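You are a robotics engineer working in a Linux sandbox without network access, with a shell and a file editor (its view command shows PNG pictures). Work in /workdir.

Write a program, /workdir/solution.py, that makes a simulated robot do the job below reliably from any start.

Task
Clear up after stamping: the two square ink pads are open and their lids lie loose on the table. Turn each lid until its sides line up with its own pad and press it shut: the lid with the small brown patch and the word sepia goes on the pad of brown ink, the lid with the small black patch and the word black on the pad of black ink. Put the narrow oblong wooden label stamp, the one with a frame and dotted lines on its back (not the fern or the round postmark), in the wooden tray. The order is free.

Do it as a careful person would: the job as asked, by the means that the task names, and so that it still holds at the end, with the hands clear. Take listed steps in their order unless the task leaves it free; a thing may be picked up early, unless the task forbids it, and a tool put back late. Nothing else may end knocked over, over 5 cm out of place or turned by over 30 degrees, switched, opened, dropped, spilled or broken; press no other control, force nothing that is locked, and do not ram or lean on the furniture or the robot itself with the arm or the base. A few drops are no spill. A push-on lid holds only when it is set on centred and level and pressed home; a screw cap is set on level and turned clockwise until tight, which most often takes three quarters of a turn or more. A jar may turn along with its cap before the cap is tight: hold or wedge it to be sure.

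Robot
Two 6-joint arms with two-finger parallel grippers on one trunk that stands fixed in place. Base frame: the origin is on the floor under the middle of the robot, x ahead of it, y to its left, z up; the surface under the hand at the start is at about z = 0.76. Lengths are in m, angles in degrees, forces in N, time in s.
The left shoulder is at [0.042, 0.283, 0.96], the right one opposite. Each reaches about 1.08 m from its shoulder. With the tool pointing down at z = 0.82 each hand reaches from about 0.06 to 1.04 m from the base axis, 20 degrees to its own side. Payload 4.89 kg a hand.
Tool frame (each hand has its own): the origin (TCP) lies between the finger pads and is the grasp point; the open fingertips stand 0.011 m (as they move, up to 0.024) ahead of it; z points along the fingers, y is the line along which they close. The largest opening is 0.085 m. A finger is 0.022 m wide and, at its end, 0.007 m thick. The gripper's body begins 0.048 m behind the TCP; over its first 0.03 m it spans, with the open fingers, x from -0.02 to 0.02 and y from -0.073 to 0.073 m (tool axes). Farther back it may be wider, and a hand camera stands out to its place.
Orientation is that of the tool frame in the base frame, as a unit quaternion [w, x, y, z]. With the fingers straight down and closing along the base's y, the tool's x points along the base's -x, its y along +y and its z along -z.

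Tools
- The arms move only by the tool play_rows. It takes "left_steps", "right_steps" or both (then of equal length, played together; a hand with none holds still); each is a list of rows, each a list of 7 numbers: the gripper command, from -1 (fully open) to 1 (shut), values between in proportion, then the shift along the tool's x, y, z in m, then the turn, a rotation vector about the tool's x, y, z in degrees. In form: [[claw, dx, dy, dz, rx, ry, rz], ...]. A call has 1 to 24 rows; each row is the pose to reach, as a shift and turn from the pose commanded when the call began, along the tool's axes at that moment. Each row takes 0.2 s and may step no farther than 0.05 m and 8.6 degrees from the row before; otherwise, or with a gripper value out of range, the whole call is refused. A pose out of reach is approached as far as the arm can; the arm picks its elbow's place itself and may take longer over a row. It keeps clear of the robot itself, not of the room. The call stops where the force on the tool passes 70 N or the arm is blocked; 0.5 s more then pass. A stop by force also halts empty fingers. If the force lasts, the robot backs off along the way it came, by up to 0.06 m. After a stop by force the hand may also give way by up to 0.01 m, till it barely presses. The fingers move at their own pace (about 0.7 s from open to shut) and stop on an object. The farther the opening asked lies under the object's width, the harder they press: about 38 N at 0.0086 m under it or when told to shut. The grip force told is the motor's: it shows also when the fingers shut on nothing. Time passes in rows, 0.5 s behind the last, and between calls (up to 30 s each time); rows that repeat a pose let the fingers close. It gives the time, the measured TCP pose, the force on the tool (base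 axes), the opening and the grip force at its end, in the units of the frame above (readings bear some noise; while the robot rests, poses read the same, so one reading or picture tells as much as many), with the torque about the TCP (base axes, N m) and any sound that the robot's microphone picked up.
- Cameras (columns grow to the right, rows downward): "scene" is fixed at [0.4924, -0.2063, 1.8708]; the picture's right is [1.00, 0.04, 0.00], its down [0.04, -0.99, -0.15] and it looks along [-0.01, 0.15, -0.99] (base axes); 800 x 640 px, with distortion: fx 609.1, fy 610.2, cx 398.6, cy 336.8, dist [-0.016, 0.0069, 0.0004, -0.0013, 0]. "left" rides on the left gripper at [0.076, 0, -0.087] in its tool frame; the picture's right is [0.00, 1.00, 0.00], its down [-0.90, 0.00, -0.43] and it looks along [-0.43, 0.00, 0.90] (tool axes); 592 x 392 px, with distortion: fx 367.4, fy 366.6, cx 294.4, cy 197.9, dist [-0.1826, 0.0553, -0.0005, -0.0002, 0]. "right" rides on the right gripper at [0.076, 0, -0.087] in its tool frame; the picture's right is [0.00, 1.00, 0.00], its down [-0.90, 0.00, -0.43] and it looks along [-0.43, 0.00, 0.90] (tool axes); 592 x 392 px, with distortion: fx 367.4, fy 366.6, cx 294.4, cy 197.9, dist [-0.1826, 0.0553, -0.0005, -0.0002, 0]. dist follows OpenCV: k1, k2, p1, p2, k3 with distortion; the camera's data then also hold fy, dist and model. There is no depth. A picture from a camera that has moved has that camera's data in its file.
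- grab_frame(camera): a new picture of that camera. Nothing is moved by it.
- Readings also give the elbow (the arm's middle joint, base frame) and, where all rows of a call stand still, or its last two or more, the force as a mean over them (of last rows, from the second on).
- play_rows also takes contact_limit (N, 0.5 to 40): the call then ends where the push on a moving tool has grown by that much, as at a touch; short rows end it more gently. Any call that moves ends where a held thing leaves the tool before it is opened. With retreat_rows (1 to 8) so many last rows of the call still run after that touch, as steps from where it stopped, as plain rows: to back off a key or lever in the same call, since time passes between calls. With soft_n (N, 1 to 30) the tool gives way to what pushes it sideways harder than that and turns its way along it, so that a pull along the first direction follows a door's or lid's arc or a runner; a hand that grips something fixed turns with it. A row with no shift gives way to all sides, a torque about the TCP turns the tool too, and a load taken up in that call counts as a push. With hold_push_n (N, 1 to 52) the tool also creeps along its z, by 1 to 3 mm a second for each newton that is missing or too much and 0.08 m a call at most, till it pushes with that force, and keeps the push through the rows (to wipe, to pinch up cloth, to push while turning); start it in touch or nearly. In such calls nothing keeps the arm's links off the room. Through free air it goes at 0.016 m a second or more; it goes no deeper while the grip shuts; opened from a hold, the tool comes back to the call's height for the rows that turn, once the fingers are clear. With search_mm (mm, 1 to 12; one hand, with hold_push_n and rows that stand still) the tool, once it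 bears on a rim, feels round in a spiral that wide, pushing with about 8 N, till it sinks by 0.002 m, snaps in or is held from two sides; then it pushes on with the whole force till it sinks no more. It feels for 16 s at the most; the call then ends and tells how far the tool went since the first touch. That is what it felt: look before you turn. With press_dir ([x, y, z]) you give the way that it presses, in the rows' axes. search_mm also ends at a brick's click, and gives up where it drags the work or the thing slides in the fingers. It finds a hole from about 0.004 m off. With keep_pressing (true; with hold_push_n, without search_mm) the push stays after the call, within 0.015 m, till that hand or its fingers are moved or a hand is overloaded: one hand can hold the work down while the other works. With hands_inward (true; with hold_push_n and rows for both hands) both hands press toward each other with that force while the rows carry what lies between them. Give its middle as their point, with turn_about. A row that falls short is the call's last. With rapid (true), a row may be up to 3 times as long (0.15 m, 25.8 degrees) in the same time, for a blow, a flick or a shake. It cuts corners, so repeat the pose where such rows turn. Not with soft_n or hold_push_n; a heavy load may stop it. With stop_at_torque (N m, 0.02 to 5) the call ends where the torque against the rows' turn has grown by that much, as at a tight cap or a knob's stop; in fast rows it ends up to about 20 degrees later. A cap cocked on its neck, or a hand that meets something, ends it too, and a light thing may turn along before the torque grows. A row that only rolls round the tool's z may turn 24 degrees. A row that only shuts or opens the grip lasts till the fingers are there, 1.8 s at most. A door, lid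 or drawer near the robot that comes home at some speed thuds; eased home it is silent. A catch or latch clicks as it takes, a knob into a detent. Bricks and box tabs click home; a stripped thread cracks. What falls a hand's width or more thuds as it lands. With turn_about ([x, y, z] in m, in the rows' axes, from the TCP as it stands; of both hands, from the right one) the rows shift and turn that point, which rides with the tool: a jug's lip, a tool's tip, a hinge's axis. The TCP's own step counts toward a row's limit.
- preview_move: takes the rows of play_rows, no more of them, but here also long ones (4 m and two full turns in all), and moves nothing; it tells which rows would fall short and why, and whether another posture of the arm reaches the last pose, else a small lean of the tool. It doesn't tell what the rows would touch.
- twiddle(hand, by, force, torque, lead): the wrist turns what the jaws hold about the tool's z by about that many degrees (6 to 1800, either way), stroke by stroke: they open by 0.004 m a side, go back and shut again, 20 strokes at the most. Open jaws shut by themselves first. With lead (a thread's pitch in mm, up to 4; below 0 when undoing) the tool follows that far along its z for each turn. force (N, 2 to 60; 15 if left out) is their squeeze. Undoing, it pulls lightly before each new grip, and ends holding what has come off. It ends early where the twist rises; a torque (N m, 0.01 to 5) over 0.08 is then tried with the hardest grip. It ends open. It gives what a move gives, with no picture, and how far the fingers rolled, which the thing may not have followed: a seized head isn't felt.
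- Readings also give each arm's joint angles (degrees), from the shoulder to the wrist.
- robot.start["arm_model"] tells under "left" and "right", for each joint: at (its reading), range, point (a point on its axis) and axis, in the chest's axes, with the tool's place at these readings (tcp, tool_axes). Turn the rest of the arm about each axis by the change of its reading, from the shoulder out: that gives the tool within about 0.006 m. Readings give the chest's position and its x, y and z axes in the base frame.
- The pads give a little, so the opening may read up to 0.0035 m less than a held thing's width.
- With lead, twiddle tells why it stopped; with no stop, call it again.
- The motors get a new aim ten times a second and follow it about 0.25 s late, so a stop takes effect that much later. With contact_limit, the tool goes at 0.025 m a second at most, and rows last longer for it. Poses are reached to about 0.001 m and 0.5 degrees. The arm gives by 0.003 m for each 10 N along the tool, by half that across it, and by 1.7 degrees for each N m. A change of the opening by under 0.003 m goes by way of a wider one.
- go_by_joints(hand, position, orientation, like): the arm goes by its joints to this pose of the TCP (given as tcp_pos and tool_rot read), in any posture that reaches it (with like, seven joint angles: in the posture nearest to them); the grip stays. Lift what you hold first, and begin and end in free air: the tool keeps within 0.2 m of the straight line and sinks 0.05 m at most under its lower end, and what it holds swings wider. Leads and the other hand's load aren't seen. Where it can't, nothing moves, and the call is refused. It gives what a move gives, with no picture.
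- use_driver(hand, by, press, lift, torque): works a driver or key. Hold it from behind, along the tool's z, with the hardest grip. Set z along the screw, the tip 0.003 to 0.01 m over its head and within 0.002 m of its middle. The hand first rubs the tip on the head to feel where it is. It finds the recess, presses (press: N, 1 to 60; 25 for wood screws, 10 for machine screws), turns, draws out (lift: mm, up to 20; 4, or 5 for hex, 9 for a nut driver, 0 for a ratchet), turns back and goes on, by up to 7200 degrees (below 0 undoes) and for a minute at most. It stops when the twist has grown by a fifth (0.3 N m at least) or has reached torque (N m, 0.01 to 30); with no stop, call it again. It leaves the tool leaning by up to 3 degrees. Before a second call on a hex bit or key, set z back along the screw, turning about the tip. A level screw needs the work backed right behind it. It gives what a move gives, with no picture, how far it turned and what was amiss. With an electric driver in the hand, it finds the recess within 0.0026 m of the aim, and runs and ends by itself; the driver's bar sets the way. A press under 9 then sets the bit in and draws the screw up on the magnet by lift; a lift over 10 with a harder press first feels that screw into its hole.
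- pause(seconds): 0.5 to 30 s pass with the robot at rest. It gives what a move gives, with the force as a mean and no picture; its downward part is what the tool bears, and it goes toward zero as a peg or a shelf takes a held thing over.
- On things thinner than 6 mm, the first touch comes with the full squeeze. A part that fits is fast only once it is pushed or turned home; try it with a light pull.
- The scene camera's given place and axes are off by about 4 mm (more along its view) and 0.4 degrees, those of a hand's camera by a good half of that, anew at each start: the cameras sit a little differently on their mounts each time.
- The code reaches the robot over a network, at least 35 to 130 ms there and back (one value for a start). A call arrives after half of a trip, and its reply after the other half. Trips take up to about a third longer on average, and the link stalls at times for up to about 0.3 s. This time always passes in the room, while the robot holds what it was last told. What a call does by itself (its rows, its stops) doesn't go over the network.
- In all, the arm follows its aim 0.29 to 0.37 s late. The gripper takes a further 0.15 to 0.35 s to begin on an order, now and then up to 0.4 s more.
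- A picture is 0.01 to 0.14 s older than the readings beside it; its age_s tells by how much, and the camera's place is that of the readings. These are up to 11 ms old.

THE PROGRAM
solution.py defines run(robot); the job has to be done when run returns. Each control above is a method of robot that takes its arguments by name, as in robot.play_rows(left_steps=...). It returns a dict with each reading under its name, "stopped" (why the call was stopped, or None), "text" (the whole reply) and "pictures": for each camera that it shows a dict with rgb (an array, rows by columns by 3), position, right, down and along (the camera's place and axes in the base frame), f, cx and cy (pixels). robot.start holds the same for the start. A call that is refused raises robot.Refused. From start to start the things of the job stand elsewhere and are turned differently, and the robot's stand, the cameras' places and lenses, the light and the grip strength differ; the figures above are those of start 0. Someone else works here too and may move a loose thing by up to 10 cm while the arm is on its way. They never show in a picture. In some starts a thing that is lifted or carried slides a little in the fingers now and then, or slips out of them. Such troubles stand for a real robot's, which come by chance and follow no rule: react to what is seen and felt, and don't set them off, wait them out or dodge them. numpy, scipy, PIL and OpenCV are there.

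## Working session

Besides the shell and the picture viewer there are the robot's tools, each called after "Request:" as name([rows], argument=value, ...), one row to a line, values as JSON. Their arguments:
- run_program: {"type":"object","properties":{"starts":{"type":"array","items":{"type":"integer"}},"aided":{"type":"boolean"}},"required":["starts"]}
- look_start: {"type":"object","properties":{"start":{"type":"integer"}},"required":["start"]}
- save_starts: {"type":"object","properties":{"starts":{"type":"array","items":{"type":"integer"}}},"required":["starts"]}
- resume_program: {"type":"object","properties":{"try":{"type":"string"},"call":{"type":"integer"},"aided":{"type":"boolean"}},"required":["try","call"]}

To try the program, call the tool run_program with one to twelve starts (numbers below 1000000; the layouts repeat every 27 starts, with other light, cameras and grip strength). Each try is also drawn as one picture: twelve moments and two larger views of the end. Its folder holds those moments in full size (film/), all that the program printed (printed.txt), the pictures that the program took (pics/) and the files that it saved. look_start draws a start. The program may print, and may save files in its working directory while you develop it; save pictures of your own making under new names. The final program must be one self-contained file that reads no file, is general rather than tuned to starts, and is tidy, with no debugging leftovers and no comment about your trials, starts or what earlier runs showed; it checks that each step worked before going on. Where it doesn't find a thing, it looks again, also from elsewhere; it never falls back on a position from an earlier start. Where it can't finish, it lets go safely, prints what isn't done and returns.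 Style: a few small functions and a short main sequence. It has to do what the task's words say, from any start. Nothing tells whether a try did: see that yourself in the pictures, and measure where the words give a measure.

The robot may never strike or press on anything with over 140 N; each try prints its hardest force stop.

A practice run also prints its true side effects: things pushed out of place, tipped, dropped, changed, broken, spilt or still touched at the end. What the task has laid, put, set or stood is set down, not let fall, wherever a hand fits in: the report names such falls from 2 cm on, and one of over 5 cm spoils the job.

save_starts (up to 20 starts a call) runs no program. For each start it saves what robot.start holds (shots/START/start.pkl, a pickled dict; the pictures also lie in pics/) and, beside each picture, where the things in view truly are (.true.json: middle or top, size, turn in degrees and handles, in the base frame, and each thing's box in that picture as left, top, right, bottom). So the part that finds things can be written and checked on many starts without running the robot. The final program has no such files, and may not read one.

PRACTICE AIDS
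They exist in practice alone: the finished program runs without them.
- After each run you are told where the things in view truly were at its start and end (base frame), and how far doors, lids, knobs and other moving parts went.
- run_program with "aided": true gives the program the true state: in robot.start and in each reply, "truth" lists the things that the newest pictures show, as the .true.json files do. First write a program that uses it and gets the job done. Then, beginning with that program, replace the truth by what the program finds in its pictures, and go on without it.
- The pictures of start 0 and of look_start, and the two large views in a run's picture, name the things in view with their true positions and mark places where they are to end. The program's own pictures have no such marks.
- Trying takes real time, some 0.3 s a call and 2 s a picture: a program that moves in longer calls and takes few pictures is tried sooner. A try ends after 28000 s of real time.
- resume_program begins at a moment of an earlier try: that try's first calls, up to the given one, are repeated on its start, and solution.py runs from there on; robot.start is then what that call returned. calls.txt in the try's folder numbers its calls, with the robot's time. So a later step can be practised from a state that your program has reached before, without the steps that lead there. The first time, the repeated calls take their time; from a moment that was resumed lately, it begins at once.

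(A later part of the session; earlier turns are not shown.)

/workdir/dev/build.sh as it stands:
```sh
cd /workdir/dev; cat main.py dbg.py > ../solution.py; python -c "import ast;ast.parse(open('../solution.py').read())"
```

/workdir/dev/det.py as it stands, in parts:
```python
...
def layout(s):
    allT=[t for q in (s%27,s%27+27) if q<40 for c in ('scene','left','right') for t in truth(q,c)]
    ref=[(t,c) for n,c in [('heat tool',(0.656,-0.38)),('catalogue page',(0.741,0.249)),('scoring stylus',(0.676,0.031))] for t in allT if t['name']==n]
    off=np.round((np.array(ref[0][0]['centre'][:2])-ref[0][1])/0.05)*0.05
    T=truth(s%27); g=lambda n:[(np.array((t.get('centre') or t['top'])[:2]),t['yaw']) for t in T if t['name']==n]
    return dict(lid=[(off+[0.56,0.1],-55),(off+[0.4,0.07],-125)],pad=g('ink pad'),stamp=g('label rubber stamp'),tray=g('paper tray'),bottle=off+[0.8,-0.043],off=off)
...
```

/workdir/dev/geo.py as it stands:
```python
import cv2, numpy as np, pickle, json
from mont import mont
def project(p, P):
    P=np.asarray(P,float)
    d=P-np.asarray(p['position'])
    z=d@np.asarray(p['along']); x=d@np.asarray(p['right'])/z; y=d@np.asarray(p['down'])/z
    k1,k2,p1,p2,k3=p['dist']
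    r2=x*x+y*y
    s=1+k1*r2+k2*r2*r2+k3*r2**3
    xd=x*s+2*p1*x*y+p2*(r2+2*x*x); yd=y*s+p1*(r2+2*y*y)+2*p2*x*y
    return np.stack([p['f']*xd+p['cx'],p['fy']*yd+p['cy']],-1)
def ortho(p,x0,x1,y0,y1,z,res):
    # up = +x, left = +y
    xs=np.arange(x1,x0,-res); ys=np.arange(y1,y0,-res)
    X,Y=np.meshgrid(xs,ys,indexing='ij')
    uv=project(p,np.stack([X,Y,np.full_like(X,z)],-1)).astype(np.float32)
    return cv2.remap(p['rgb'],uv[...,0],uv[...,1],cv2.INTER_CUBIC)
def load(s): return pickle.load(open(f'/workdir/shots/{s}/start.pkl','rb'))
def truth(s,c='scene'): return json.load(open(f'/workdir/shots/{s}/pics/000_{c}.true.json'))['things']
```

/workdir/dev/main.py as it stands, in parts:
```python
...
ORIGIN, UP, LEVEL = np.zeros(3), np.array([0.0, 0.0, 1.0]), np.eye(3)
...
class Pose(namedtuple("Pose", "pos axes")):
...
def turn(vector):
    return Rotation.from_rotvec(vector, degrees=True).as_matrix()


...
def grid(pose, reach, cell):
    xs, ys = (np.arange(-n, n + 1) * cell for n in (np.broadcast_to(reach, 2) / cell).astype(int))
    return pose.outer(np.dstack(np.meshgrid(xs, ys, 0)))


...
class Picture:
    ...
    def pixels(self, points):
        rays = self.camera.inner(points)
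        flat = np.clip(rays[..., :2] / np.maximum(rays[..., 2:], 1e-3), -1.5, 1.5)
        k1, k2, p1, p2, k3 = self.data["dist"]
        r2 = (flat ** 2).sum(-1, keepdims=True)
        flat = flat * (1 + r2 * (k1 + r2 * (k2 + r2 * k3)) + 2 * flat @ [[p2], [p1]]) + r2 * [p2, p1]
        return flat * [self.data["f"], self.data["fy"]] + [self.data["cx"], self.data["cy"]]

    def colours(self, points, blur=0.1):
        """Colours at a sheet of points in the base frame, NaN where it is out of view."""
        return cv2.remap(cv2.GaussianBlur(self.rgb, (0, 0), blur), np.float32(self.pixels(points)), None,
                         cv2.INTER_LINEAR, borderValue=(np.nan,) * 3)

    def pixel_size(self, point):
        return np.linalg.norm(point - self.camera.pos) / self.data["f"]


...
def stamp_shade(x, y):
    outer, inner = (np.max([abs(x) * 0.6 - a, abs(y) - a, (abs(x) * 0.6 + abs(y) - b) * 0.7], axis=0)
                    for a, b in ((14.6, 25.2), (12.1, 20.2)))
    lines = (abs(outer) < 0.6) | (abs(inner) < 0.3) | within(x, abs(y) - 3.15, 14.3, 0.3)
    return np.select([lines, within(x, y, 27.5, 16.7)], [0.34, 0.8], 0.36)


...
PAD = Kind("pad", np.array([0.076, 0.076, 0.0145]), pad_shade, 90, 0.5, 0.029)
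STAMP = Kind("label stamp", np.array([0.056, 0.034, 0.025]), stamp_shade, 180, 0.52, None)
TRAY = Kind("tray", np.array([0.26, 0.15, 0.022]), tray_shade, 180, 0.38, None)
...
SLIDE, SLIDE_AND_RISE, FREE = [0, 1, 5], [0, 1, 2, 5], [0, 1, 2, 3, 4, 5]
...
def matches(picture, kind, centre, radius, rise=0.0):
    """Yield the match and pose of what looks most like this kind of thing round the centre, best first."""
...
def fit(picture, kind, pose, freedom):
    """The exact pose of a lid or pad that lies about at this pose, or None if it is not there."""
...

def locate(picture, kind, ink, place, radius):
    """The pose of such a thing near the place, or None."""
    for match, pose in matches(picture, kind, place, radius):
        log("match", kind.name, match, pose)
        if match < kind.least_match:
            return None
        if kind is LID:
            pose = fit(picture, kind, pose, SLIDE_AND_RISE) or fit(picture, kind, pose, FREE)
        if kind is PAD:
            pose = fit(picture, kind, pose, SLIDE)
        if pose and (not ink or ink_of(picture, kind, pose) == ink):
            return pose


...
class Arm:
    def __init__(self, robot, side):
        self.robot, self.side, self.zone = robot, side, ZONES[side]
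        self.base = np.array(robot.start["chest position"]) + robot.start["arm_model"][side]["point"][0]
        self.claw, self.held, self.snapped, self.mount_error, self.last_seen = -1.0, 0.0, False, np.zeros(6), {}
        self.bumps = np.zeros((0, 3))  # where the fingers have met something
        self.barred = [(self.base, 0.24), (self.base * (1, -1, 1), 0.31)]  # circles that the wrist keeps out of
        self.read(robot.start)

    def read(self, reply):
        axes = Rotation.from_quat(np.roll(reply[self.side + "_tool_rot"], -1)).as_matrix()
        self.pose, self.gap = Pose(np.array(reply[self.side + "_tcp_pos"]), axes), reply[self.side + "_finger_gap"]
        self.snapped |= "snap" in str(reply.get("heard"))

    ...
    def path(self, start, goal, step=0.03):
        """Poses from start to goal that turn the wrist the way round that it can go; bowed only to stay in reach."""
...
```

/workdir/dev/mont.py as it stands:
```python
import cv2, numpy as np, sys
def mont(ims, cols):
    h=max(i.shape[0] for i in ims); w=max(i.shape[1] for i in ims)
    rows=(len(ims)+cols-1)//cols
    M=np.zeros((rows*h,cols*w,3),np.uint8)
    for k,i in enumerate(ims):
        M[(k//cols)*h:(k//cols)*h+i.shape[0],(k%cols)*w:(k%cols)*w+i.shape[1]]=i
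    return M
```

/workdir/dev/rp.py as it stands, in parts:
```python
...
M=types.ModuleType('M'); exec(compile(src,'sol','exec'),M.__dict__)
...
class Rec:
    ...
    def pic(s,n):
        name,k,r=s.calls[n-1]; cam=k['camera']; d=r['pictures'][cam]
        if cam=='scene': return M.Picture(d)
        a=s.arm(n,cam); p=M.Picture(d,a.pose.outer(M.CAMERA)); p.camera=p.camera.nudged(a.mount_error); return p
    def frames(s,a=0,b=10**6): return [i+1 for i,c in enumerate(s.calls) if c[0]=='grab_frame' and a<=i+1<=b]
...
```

```bash
cd /workdir/dev; python - <<'E'
import json,glob,numpy as np
for s in range(27):
    f=glob.glob(f'/workdir/shots/{s}/pics/*scene*.true.json')[0]
    d=json.load(open(f))
    if s==0: print(json.dumps(d)[:1500])
E
grep -n "def layout" -A14 det.py
```

```text
{"time_s": 0.0, "things": [{"name": "label rubber stamp", "centre": [0.332, -0.13, 0.772], "size": [0.056, 0.034, 0.025], "yaw": 1.0, "tilt": 0, "foot_top_z": [0.76, 0.785], "box": [292, 371, 325, 391]}, {"name": "paper tray", "top": [0.355, -0.319, 0.764], "size": [0.136, 0.246], "yaw": -142.0}, {"name": "ink pad", "centre": [0.919, 0.118, 0.769], "size": [0.076, 0.076, 0.014], "yaw": -92.0, "tilt": 0, "foot_top_z": [0.762, 0.775], "box": [607, 239, 648, 281]}, {"name": "ink pad", "centre": [0.875, 0.013, 0.769], "size": [0.076, 0.076, 0.014], "yaw": 98.0, "tilt": 0, "foot_top_z": [0.762, 0.775], "box": [583, 292, 628, 336]}, {"name": "heat tool power key", "centre": [0.648, -0.38, 0.805], "handles": [[0.648, -0.38, 0.807]], "moves": "slides", "axis": [0.0, 0.0, -1.0], "now": -0.0, "shut_open": [0.0, 0.002], "box": [480, 532, 488, 538]}, {"name": "music paper slip", "centre": [0.585, -0.19, 0.763], "corners": [[0.622, -0.169, 0.763], [0.553, -0.162, 0.763], [0.548, -0.211, 0.763], [0.617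, -0.219, 0.763]], "top_z": 0.763, "box": [427, 403, 468, 435]}, {"name": "dotted paper strip", "centre": [0.669, 0.241, 0.763], "corners": [[0.802, 0.267, 0.763], [0.795, 0.293, 0.763], [0.536, 0.215, 0.762], [0.544, 0.189, 0.762]], "top_z": 0.763, "box": [426, 170, 565, 218]}, {"name": "heat tool", "centre": [0.656, -0.38, 0.782], "size": [0.208, 0.044, 0.045], "yaw": 180.0, "tilt": 0, "foot_top_z": [0.76, 0.804], "box": [431, 521, 549, 545]}, {"name": "ink pad lid", "centre": [0.56, 0.1, 0
64:def layout(s):
65-    allT=[t for q in (s%27,s%27+27) if q<40 for c in ('scene','left','right') for t in truth(q,c)]
66-    ref=[(t,c) for n,c in [('heat tool',(0.656,-0.38)),('catalogue page',(0.741,0.249)),('scoring stylus',(0.676,0.031))] for t in allT if t['name']==n]
67-    off=np.round((np.array(ref[0][0]['centre'][:2])-ref[0][1])/0.05)*0.05
68-    T=truth(s%27); g=lambda n:[(np.array((t.get('centre') or t['top'])[:2]),t['yaw']) for t in T if t['name']==n]
69-    return dict(lid=[(off+[0.56,0.1],-55),(off+[0.4,0.07],-125)],pad=g('ink pad'),stamp=g('label rubber stamp'),tray=g('paper tray'),bottle=off+[0.8,-0.043],off=off)
70-if __name__=='__main__':
71-    for s in range(40):
72-        p=V(load(s)['pictures']['scene']); L=layout(s); line=f'{s:2d} '
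73-        for kind,res,step in (('lid',0.003,10),('pad',0.003,10),('stamp',0.002,10),('tray',0.004,4)):
74-            t0=time.time(); H=search(p,kind,(0.6,0),0.55,res,step,top=6)
75-            tp=[max([h[0] for h in H if np.linalg.norm(h[1][:2]-c)<0.02]+[0]) for c,_ in L[kind]]
76-            fp=[h for h in H if all(np.linalg.norm(h[1][:2]-c)>0.02 for c,_ in L[kind])][0]
77-            line+=f'{kind} '+' '.join(f'{v:.2f}' for v in tp)+f' /{fp[0]:.2f}@{(fp[1][:2]-L["off"]).round(2)}'+('!' if min(tp)<fp[0] else ' ')+' | '
78-        print(line,flush=True)
```

```bash
cd /workdir/dev; python - <<'E'
from det import *
for s in range(27):
    L=layout(s); f=lambda k:' '.join('(%.3f %.3f %4d)'%(*c,y) for c,y in L[k])
    st=L['stamp'][0][0] if L['stamp'] else None; tr=L['tray'][0][0] if L['tray'] else None
    print(s,'off',L['off'],'stamp',f('stamp'),'tray',f('tray'),'pad',f('pad'),'d_base', [round(float(np.linalg.norm(x-[0.042,-0.417])),2) for x in (st,tr) if x is not None])
E
```

```text
0 off [0. 0.] stamp (0.332 -0.130    1) tray (0.355 -0.319 -142) pad (0.919 0.118  -92) (0.875 0.013   98) d_base [0.41, 0.33]
1 off [0. 0.] stamp (0.387 -0.074 -138) tray (0.347 -0.371  -25) pad (0.881 0.093  -84) (0.898 -0.012  -85) d_base [0.49, 0.31]
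2 off [-0.05  0.05] stamp (0.352 -0.026  -71) tray (0.333 -0.478   17) pad (0.851 0.140   -8) (0.823 0.032 -177) d_base [0.5, 0.3]
3 off [0.   0.05] stamp (0.354 -0.018  138) tray (0.352 -0.359   50) pad (0.919 0.168  -92) (0.889 0.062   80) d_base [0.51, 0.32]
4 off [-0.05  0.05] stamp (0.344 -0.106 -136) tray (0.326 -0.465  -55) pad (0.854 0.166 -114) (0.867 0.045   32) d_base [0.43, 0.29]
5 off [-0.05  0.  ] stamp (0.422 -0.098  -42) tray (0.307 -0.370  -26) pad (0.869 0.118  -92) (0.861 -0.013 -104) d_base [0.5, 0.27]
6 off [0. 0.] stamp (0.295 0.053  -56) tray (0.374 -0.161  149) pad (0.919 0.118  -92) (0.932 -0.005 -169) d_base [0.53, 0.42]
7 off [0.  0.1] stamp (0.341 0.068    7) tray (0.366 -0.296 -105) pad (0.912 0.188 -173) (0.898 0.088  -85) d_base [0.57, 0.35]
8 off [0.   0.05] stamp (0.421 0.013  -43) tray (0.341 -0.350   -8) pad (0.919 0.168  -92) (0.898 0.038  -85) d_base [0.57, 0.31]
9 off [0.  0.1] stamp (0.256 -0.082 -174) tray (0.374 -0.306  146) pad (0.880 0.216   92) (0.898 0.088  -85) d_base [0.4, 0.35]
10 off [-0.05  0.1 ] stamp (0.221 0.057 -116) tray (0.290 -0.326 -174) pad (0.869 0.218  -92) (0.883 0.098   73) d_base [0.51, 0.26]
11 off [-0.05  0.  ] stamp (0.251 0.020   26) tray (0.379 -0.324    4) pad (0.846 0.121   -3) (0.844 0.006  101) d_base [0.48, 0.35]
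12 off [0. 0.] stamp (0.253 -0.263  129) tray (0.416 -0.439   -9) pad (0.884 0.116  -66) (0.898 -0.012  -85) d_base [0.26, 0.37]
13 off [0. 0.] stamp (0.289 0.047   77) tray (0.358 -0.229   80) pad (0.879 0.103  156) (0.898 -0.012  -85) d_base [0.53, 0.37]
14 off [-0.05  0.1 ] stamp (0.210 -0.022  -31) tray (0.319 -0.258  101) pad (0.837 0.193   64) (0.848 0.088  -85) d_base [0.43, 0.32]
15 off [0.   0.05] stamp (0.272 -0.048  147) tray (0.367 -0.279 -118) pad (0.919 0.168  -92) (0.906 0.066  -82) d_base [0.43, 0.35]
16 off [0.  0.1] stamp (0.332 -0.008 -127) tray (0.363 -0.186   99) pad (0.919 0.218  -92) (0.907 0.104   58) d_base [0.5, 0.4]
17 off [-0.05  0.15] stamp (0.234 -0.014  -85) tray (0.292 -0.263  174) pad (0.831 0.265  116) (0.861 0.155 -179) d_base [0.45, 0.29]
18 off [-0.05  0.  ] stamp (0.217 0.121   95) tray (0.373 -0.375   10) pad (0.829 0.104   62) (0.884 -0.004  178) d_base [0.57, 0.33]
19 off [-0.05  0.05] stamp (0.227 0.098  -32) tray (0.327 -0.143 -172) pad (0.869 0.168  -92) (0.868 0.047   12) d_base [0.55, 0.4]
20 off [-0.05  0.05] stamp (0.204 -0.026 -127) tray (0.284 -0.308  162) pad (0.852 0.152   10) (0.864 0.048  -96) d_base [0.42, 0.27]
21 off [0.   0.05] stamp (0.404 -0.211 -158) tray (0.335 -0.347  -80) pad (0.901 0.166  132) (0.881 0.042  -81) d_base [0.42, 0.3]
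22 off [-0.05  0.05] stamp (0.400 -0.078  -82) tray (0.343 -0.449  -92) pad (0.840 0.166 -121) (0.834 0.034 -179) d_base [0.49, 0.3]
23 off [0.   0.05] stamp (0.355 0.001    2) tray (0.362 -0.343   18) pad (0.919 0.168  -92) (0.893 0.046  121) d_base [0.52, 0.33]
24 off [-0.05  0.05] stamp (0.244 0.162  178) tray (0.330 -0.166   26) pad (0.845 0.169   24) (0.840 0.049  103) d_base [0.61, 0.38]
25 off [0.   0.05] stamp (0.356 -0.054 -172) tray (0.304 -0.284  167) pad (0.892 0.155  -64) (0.898 0.038  -85) d_base [0.48, 0.29]
26 off [0.  0.1] stamp (0.386 -0.076  116) tray (0.338 -0.325   62) pad (0.919 0.218  -92) (0.886 0.110    7) d_base [0.48, 0.31]
```

```bash
cd /workdir/dev; cat t10.py; cat hv.py; cat harvest.py | head -40; ls ../runs | tr '\n' ' '; nproc
```

```text
from rp import *
import glob,os,time
M.log=lambda *a:None
res={}
for d in sorted(glob.glob('/workdir/runs/013_*')):
    R=Rec(os.path.basename(d)); a={s:M.Arm(R,s) for s in('left','right')}; dist=[]
    for n,k,r in R.calls:
        if n!='grab_frame':
            for x in a.values(): x.read(r); dist.append(M.distance(x.pose.outer(M.WRIST),x.base))
    line=f'{os.path.basename(d)} wrist>={min(dist):.2f} '
    for kind in (M.TRAY,M.STAMP):
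        for m in list(re.finditer(r'\[(\d+)\] match %s ([\d.]+) \(([-\d.]+) ([-\d.]+)'%kind.name,R.log))[:1]+list(re.finditer(r'\[(\d+)\] match %s ([\d.]+) \(([-\d.]+) ([-\d.]+)'%kind.name,R.log))[-1:]:
            t0=time.time(); g=M.matches(R.pic(int(m[1])),kind,np.array([float(m[3]),float(m[4])]),0.25); b=[next(g)[0] for _ in range(2)]
            line+=f'| {kind.name[:5]} {m[2]}>{b[0]:.2f}/{b[1]:.2f} '
    print(line,f'{time.time()-t0:.1f}s',flush=True)
import pickle, numpy as np, cv2
from rp import M, mont
H=pickle.load(open('/workdir/dev/harvest.pkl','rb'))
KIND={k.name:k for k in (M.LID,M.PAD,M.STAMP,M.TRAY)}
def pic(h):
    p=M.Picture(h['data']); p.camera=M.Pose(*h['cam'])
    if 'mask' in h: p.rgb[h['mask']]=np.nan
    return p
def draw(h,poses,zoom=1):
    p=pic(h); im=np.uint8(np.nan_to_num(p.rgb))[...,::-1].copy(); k=KIND[h['kind']]
    hx,hy=(k.face,k.face) if k.face else k.size[:2]/2
    for pose,col in zip(poses,[(0,0,255),(0,255,0),(255,128,0)]):
        if pose is None: continue
        t=np.linspace(-1,1,12); o=np.ones(12)
        ring=np.concatenate([np.c_[t*hx,-o*hy],np.c_[o*hx,t*hy],np.c_[-t*hx,o*hy],np.c_[-o*hx,-t*hy]])
        cv2.polylines(im,[np.int32(p.pixels(M.Pose(*pose).outer(np.c_[ring,np.zeros(48)]))*16)],True,col,1,cv2.LINE_AA,4)
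    cv2.putText(im,f"{h['run'][4:]} {h['n']}",(5,22),0,0.7,(0,255,0),2); return im
"""replay recorded runs with the code they ran, and keep the arguments of fit and confirm"""
import sys, types, pickle, numpy as np
src=open('/workdir/dev/'+sys.argv[1]).read()
out=[]
for name in sys.argv[2:]:
    M=types.ModuleType('M'); exec(compile(src,'sol','exec'),M.__dict__); M.log=lambda *a:None
    start,calls=pickle.load(open(f'/workdir/runs/{name}/rec.pkl','rb'))
    class Fake:
        def __init__(s): s.start=start; s.n=0
        def __getattr__(s,nm):
            def call(**k):
                c=calls[s.n]; assert c[0]==nm,(s.n,nm,c[0]); s.n+=1; return c[2]
            return call
    F=Fake(); fit=M.fit; confirm=M.confirm
    T=lambda p: None if p is None else (p.pos,p.axes)
    def rfit(picture,kind,pose,freedom):
        r=fit(picture,kind,pose,freedom)
        out.append(dict(what='fit',run=name,n=F.n,data=picture.data,mask=np.isnan(picture.rgb[...,0]),cam=T(picture.camera),kind=kind.name,pose=T(pose),freedom=freedom,res=T(r),caller=sys._getframe(1).f_code.co_name)); return r
    def rconf(picture,kind,pose):
        out.append(dict(what='confirm',run=name,n=F.n,data=picture.data,cam=T(picture.camera),kind=kind.name,pose=T(pose))); return confirm(picture,kind,pose)
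    M.fit=rfit; M.confirm=rconf
    try: M.run(F)
    except Exception as e: print(name,'stopped',repr(e))
    print(name,F.n,len(calls),len(out),flush=True)
pickle.dump(out,open('/workdir/dev/harvest.pkl','wb'))
003_start0 004_start0 005_start0 006_start0 007_start0 008_start10 008_start2 008_start21 008_start6 009_start0 010_start0 010_start2 010_start21 010_start22 011_start0 011_start1 011_start22 011_start23 011_start24 011_start3 012_start11 012_start12 012_start18 012_start19 012_start23 012_start24 012_start3 012_start4 012_start5 012_start7 012_start8 012_start9 013_start40 013_start41 013_start42 013_start43 013_start44 013_start45 013_start47 013_start48 013_start50 013_start52 013_start53 013_start56 014_start42 2
```

```bash
cd /workdir/dev; cat > t11.py <<'E'
from rp import *
import glob,os,time
M.log=lambda *a:None
cases=[]
for d in sorted(glob.glob('/workdir/runs/01[23]_*')):
    R=Rec(os.path.basename(d))
    ms=[m for m in re.finditer(r'\[(\d+)\] match label stamp ([\d.]+) \(([-\d.]+) ([-\d.]+)',R.log) if float(m[2])>0.5]
    for m in ms[:1]+ms[1:][-1:]:
        p=R.pic(int(m[1])); c=np.array([float(m[3]),float(m[4])])
        g=M.matches(p,M.STAMP,c,0.25); b=[next(g) for _ in range(4)]
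        cases.append(dict(run=os.path.basename(d),n=int(m[1]),data=p.data,cam=tuple(p.camera),cands=[(s,tuple(q)) for s,q in b]))
pickle.dump(cases,open('stampcases2.pkl','wb'))
for c in cases: print(c['run'],c['n'],' '.join('%.2f'%s for s,_ in c['cands']))
E
time python t11.py
```

```text
012_start11 8 0.77 0.39 0.37 0.35
012_start11 78 0.65 0.40 0.34 0.34
012_start12 8 0.82 0.41 0.34 0.34
012_start12 72 0.70 0.36 0.36 0.36
012_start18 8 0.84 0.37 0.35 0.34
012_start18 59 0.61 0.39 0.37 0.36
012_start19 8 0.81 0.40 0.38 0.36
012_start19 51 0.66 0.43 0.42 0.39
012_start23 8 0.78 0.37 0.37 0.37
012_start23 112 0.73 0.42 0.37 0.34
012_start24 8 0.74 0.40 0.38 0.34
012_start24 46 0.56 0.37 0.34 0.33
012_start3 8 0.81 0.44 0.40 0.38
012_start3 78 0.74 0.38 0.37 0.36
012_start4 8 0.76 0.34 0.34 0.34
012_start4 50 0.69 0.39 0.37 0.36
012_start5 8 0.84 0.36 0.35 0.35
012_start5 44 0.74 0.36 0.35 0.35
012_start7 8 0.80 0.46 0.44 0.42
012_start7 48 0.70 0.40 0.38 0.35
012_start8 8 0.80 0.38 0.37 0.35
012_start8 48 0.64 0.39 0.34 0.33
012_start9 8 0.80 0.37 0.36 0.36
012_start9 44 0.71 0.44 0.41 0.38
013_start40 8 0.87 0.41 0.37 0.35
013_start40 109 0.66 0.38 0.38 0.38
013_start41 8 0.75 0.41 0.37 0.37
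013_start41 44 0.59 0.47 0.43 0.39
013_start42 8 0.82 0.40 0.40 0.40
013_start42 152 0.73 0.40 0.36 0.35
013_start43 8 0.82 0.45 0.45 0.43
013_start43 70 0.60 0.40 0.35 0.35
013_start44 8 0.79 0.36 0.35 0.35
013_start44 45 0.70 0.39 0.38 0.37
013_start45 8 0.77 0.45 0.36 0.34
013_start45 110 0.64 0.36 0.35 0.33
013_start47 8 0.74 0.37 0.33 0.33
013_start47 44 0.73 0.33 0.32 0.32
013_start50 8 0.78 0.43 0.42 0.38
013_start50 46 0.57 0.37 0.35 0.33
013_start52 8 0.84 0.42 0.41 0.37
013_start52 42 0.68 0.41 0.39 0.37
013_start53 8 0.87 0.34 0.34 0.33
013_start53 44 0.74 0.40 0.37 0.36
013_start56 8 0.80 0.42 0.39 0.36
013_start56 51 0.75 0.35 0.34 0.34
real	1m54.207s
user	2m1.949s
sys	0m7.327s
```

```bash
cd /workdir/dev; cat > t12.py <<'E'
from rp import *
import time
M.log=lambda *a:None
C=pickle.load(open('stampcases2.pkl','rb'))
def refined(p,pose):
    return max(next(M.matches(p,M.STAMP,pose.pos+d,0.004,r),(0,))[0] for r,d in ((0,0),(0.004,0),(0,0.0005),(0.004,0.0005)))
def interior(p,pose):
    cell=0.0005
    pts=M.grid(M.Pose(M.ORIGIN,M.LEVEL),(0.0265,0.0158),cell/3)*1000
    t=cv2.GaussianBlur(M.stamp_shade(pts[...,0],pts[...,1]),(0,0),p.pixel_size(pose.pos)/cell*3*0.8)[::3,::3].astype(np.float32)
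    best=0
    for y in (-1.5,0,1.5):
        im=np.nan_to_num(p.colours(M.grid(M.Pose(pose.pos,pose.axes@M.turn([0,0,y])),(0.029,0.018),cell)).mean(2))
        best=max(best,cv2.matchTemplate(im,t,cv2.TM_CCOEFF_NORMED).max())
    return best
for c in C:
    p=M.Picture(c['data']); p.camera=M.Pose(*c['cam'])
    print(c['run'],c['n'],' '.join('%.2f'%s for s,_ in c['cands']),'|',' '.join('%.2f'%refined(p,M.Pose(*q)) for _,q in c['cands'][:2]),'|',' '.join('%.2f'%interior(p,M.Pose(*q)) for _,q in c['cands']))
E
time python t12.py
```

```text
012_start11 8 0.77 0.39 0.37 0.35 | 0.77 0.41 | 0.78 0.28 0.17 0.20
012_start11 78 0.65 0.40 0.34 0.34 | 0.65 0.41 | 0.85 0.00 0.18 0.26
012_start12 8 0.82 0.41 0.34 0.34 | 0.82 0.47 | 0.83 0.28 0.15 0.12
012_start12 72 0.70 0.36 0.36 0.36 | 0.70 0.34 | 0.85 0.18 0.12 0.14
012_start18 8 0.84 0.37 0.35 0.34 | 0.84 0.43 | 0.79 0.09 0.01 0.27
012_start18 59 0.61 0.39 0.37 0.36 | 0.66 0.45 | 0.78 0.00 0.27 0.23
012_start19 8 0.81 0.40 0.38 0.36 | 0.81 0.45 | 0.75 0.12 0.24 0.32
012_start19 51 0.66 0.43 0.42 0.39 | 0.68 0.47 | 0.81 0.15 0.24 0.11
012_start23 8 0.78 0.37 0.37 0.37 | 0.83 0.41 | 0.78 0.38 0.19 0.37
012_start23 112 0.73 0.42 0.37 0.34 | 0.73 0.46 | 0.86 0.21 0.00 0.05
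012_start24 8 0.74 0.40 0.38 0.34 | 0.74 0.40 | 0.82 0.23 0.14 0.37
012_start24 46 0.56 0.37 0.34 0.33 | 0.56 0.38 | 0.84 0.28 0.28 0.11
012_start3 8 0.81 0.44 0.40 0.38 | 0.81 0.46 | 0.80 0.40 0.19 0.05
012_start3 78 0.74 0.38 0.37 0.36 | 0.74 0.44 | 0.87 0.03 0.22 0.29
012_start4 8 0.76 0.34 0.34 0.34 | 0.76 0.37 | 0.87 0.23 0.25 0.31
012_start4 50 0.69 0.39 0.37 0.36 | 0.69 0.41 | 0.87 0.00 0.30 0.00
012_start5 8 0.84 0.36 0.35 0.35 | 0.84 0.41 | 0.86 0.02 0.02 0.03
012_start5 44 0.74 0.36 0.35 0.35 | 0.78 0.39 | 0.81 0.23 0.22 0.15
012_start7 8 0.80 0.46 0.44 0.42 | 0.84 0.47 | 0.81 0.12 0.13 0.18
012_start7 48 0.70 0.40 0.38 0.35 | 0.72 0.44 | 0.84 0.16 0.00 0.14
012_start8 8 0.80 0.38 0.37 0.35 | 0.80 0.36 | 0.87 0.24 0.07 0.16
012_start8 48 0.64 0.39 0.34 0.33 | 0.64 0.41 | 0.88 0.06 0.21 0.06
012_start9 8 0.80 0.37 0.36 0.36 | 0.83 0.37 | 0.74 0.07 0.10 0.04
012_start9 44 0.71 0.44 0.41 0.38 | 0.74 0.41 | 0.79 0.01 0.19 0.04
013_start40 8 0.87 0.41 0.37 0.35 | 0.87 0.44 | 0.80 0.18 0.06 0.34
013_start40 109 0.66 0.38 0.38 0.38 | 0.68 0.37 | 0.83 0.01 0.29 0.00
013_start41 8 0.75 0.41 0.37 0.37 | 0.75 0.42 | 0.78 0.31 0.18 0.22
013_start41 44 0.59 0.47 0.43 0.39 | 0.62 0.48 | 0.78 0.14 0.16 0.28
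013_start42 8 0.82 0.40 0.40 0.40 | 0.82 0.51 | 0.76 0.00 0.04 0.17
013_start42 152 0.73 0.40 0.36 0.35 | 0.73 0.46 | 0.83 0.00 0.24 0.39
013_start43 8 0.82 0.45 0.45 0.43 | 0.82 0.51 | 0.82 0.07 0.12 0.25
013_start43 70 0.60 0.40 0.35 0.35 | 0.62 0.39 | 0.79 0.11 0.09 0.29
013_start44 8 0.79 0.36 0.35 0.35 | 0.80 0.40 | 0.82 0.34 0.20 0.06
013_start44 45 0.70 0.39 0.38 0.37 | 0.72 0.44 | 0.84 0.07 0.17 0.11
013_start45 8 0.77 0.45 0.36 0.34 | 0.78 0.43 | 0.83 0.22 0.13 0.10
013_start45 110 0.64 0.36 0.35 0.33 | 0.71 0.40 | 0.83 0.00 0.07 0.13
013_start47 8 0.74 0.37 0.33 0.33 | 0.74 0.41 | 0.78 0.16 0.23 0.28
013_start47 44 0.73 0.33 0.32 0.32 | 0.73 0.38 | 0.85 0.03 0.32 0.13
013_start50 8 0.78 0.43 0.42 0.38 | 0.81 0.47 | 0.83 0.12 0.12 0.24
013_start50 46 0.57 0.37 0.35 0.33 | 0.63 0.41 | 0.83 0.04 0.04 0.00
013_start52 8 0.84 0.42 0.41 0.37 | 0.84 0.44 | 0.79 0.29 0.33 0.17
013_start52 42 0.68 0.41 0.39 0.37 | 0.74 0.40 | 0.82 0.00 0.22 0.30
013_start53 8 0.87 0.34 0.34 0.33 | 0.87 0.39 | 0.79 0.09 0.09 0.24
013_start53 44 0.74 0.40 0.37 0.36 | 0.75 0.43 | 0.83 0.36 0.02 0.00
013_start56 8 0.80 0.42 0.39 0.36 | 0.80 0.45 | 0.82 0.21 0.25 0.28
013_start56 51 0.75 0.35 0.34 0.34 | 0.75 0.38 | 0.87 0.20 0.09 0.27
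real	1m13.930s
user	1m9.252s
sys	0m3.151s
```

```bash
cd /workdir/dev; python - <<'E'
s=open('main.py').read()
s=s.replace('''def locate(picture, kind, ink, place, radius):''','''def print_match(picture, pose, cell=0.0005):
    """How well the face at this pose matches the frame and lines on the label stamp's back."""
    x, y, _ = np.moveaxis(1000 * grid(Pose(ORIGIN, LEVEL), STAMP.size[:2] / 2 - 0.0013, cell / 3), 2, 0)
    drawing = cv2.GaussianBlur(np.float32(stamp_shade(x, y)), (0, 0), 2.4 * picture.pixel_size(pose.pos) / cell)
    face = np.nan_to_num(picture.colours(grid(pose, STAMP.size[:2] / 2 + 0.0015, cell)).mean(2))
    return cv2.matchTemplate(face, drawing[::3, ::3], cv2.TM_CCOEFF_NORMED).max()


def locate(picture, kind, ink, place, radius):''')
s=s.replace('''            pose = fit(picture, kind, pose, SLIDE)
        if pose and''','''            pose = fit(picture, kind, pose, SLIDE)
        if kind is STAMP and print_match(picture, pose) < 0.55:
            continue
        if pose and''')
s=s.replace("stamp_shade, 180, 0.52, None","stamp_shade, 180, 0.42, None")
s=s.replace("(self.base, 0.24)","(self.base, 0.215)")
open('main.py','w').write(s)
E
cat > t12.py <<'E'
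from rp import *
M.log=lambda *a:None
C=pickle.load(open('stampcases2.pkl','rb'))
T=[];F=[]
for c in C:
    p=M.Picture(c['data']); p.camera=M.Pose(*c['cam'])
    v=[M.print_match(p,M.Pose(*q)) for _,q in c['cands']]; T.append(v[0]); F+=v[1:]
print(np.sort(T).round(2), np.sort(F)[-8:].round(2))
# off-centre views: the tray look and scan pictures
import glob,os
for d in sorted(glob.glob('/workdir/runs/013_*'))[:8]:
    R=Rec(os.path.basename(d)); c=[c for c in C if c['run']==os.path.basename(d)][0]; true=M.Pose(*c['cands'][0][1]); line=os.path.basename(d)
    for n in R.frames(1,26):
        if R.calls[n-1][1]['camera']!='right': continue
        p=R.pic(n); uv=p.pixels(true.pos)
        if not(20<uv[0]<572 and 20<uv[1]<372): continue
        s,q=next(M.matches(p,M.STAMP,true.pos,0.02)); line+=' (%d,%d) %.2f/%.2f'%(*uv,s,M.print_match(p,q))
    print(line,flush=True)
E
time python t12.py
```

```text
[0.74 0.74 0.76 0.77 0.77 0.78 0.78 0.79 0.79 0.8  0.8  0.8  0.8  0.8  0.8  0.8  0.81 0.81 0.81 0.82 0.82 0.82 0.82 0.82 0.82 0.82 0.83 0.83 0.83 0.83 0.84 0.84 0.84
 0.84 0.84 0.84 0.85 0.85 0.85 0.86 0.86 0.87 0.87 0.87 0.88 0.89] [0.36 0.36 0.37 0.38 0.39 0.39 0.4  0.43]
013_start40 (544,115) 0.42/0.79 (293,176) 0.87/0.82 (236,145) 0.77/0.81 (283,169) 0.83/0.82 (325,193) 0.75/0.81 (367,219) 0.66/0.81 (409,245) 0.47/0.39 (446,266) 0.27/-0.12 (480,289) 0.35/-0.04 (516,307) 0.55/0.73
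013_start41 (298,167) 0.75/0.79 (217,148) 0.65/0.75 (264,164) 0.67/0.77 (311,183) 0.65/0.77 (360,198) 0.69/0.75 (405,215) 0.52/0.76 (446,233) 0.49/0.74 (490,246) 0.43/0.74 (524,259) 0.45/0.72
013_start42 (484,38) 0.53/0.75 (295,180) 0.82/0.76 (209,141) 0.76/0.78 (257,160) 0.71/0.75 (307,180) 0.69/0.75 (349,198) 0.76/0.74 (395,217) 0.63/0.76 (439,236) 0.53/0.74 (479,249) 0.51/0.71 (515,270) 0.50/0.72
013_start43 (456,142) 0.59/0.82 (291,171) 0.82/0.82 (210,122) 0.75/0.79 (253,147) 0.73/0.79 (296,176) 0.75/0.79 (336,206) 0.68/0.80 (376,233) 0.55/0.80 (414,260) 0.29/0.45 (451,283) 0.32/0.05 (295,228) 0.23/0.03
013_start44 (282,170) 0.79/0.81 (211,151) 0.74/0.83 (258,167) 0.72/0.83 (307,178) 0.77/0.83 (356,195) 0.70/0.84 (401,209) 0.61/0.82 (447,221) 0.61/0.83 (487,235) 0.58/0.83 (526,247) 0.55/0.81
013_start45 (296,173) 0.77/0.84 (231,195) 0.71/0.80 (278,182) 0.72/0.82 (324,165) 0.69/0.80 (376,151) 0.58/0.79 (420,137) 0.49/0.80 (465,125) 0.60/0.79 (506,111) 0.54/0.79 (548,100) 0.44/0.79
013_start47 (521,47) 0.55/0.78 (289,181) 0.74/0.78 (243,148) 0.71/0.76 (288,173) 0.66/0.77 (331,198) 0.59/0.74 (375,221) 0.50/0.75 (418,245) 0.29/0.47 (452,265) 0.24/0.49 (491,286) 0.28/0.31 (524,306) 0.49/0.72Traceback (most recent call last):
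  File "/workdir/dev/t12.py", line 12, in <module>
    R=Rec(os.path.basename(d)); c=[c for c in C if c['run']==os.path.basename(d)][0]; true=M.Pose(*c['cands'][0][1]); line=os.path.basename(d)
                                  ~~~~~~~~~~~~~~~~~~~~~~~~~~~~~~~~~~~~~~~~~~~~~~~^^^
IndexError: list index out of range

real	0m18.859s
user	0m18.071s
sys	0m0.799s
```

```bash
cd /workdir/dev; sed -i 's/stamp_shade, 180, 0.42, None/stamp_shade, 180, 0.36, None/' main.py; sh build.sh; cp main.py main_015.py
```

```text
(no output)
```

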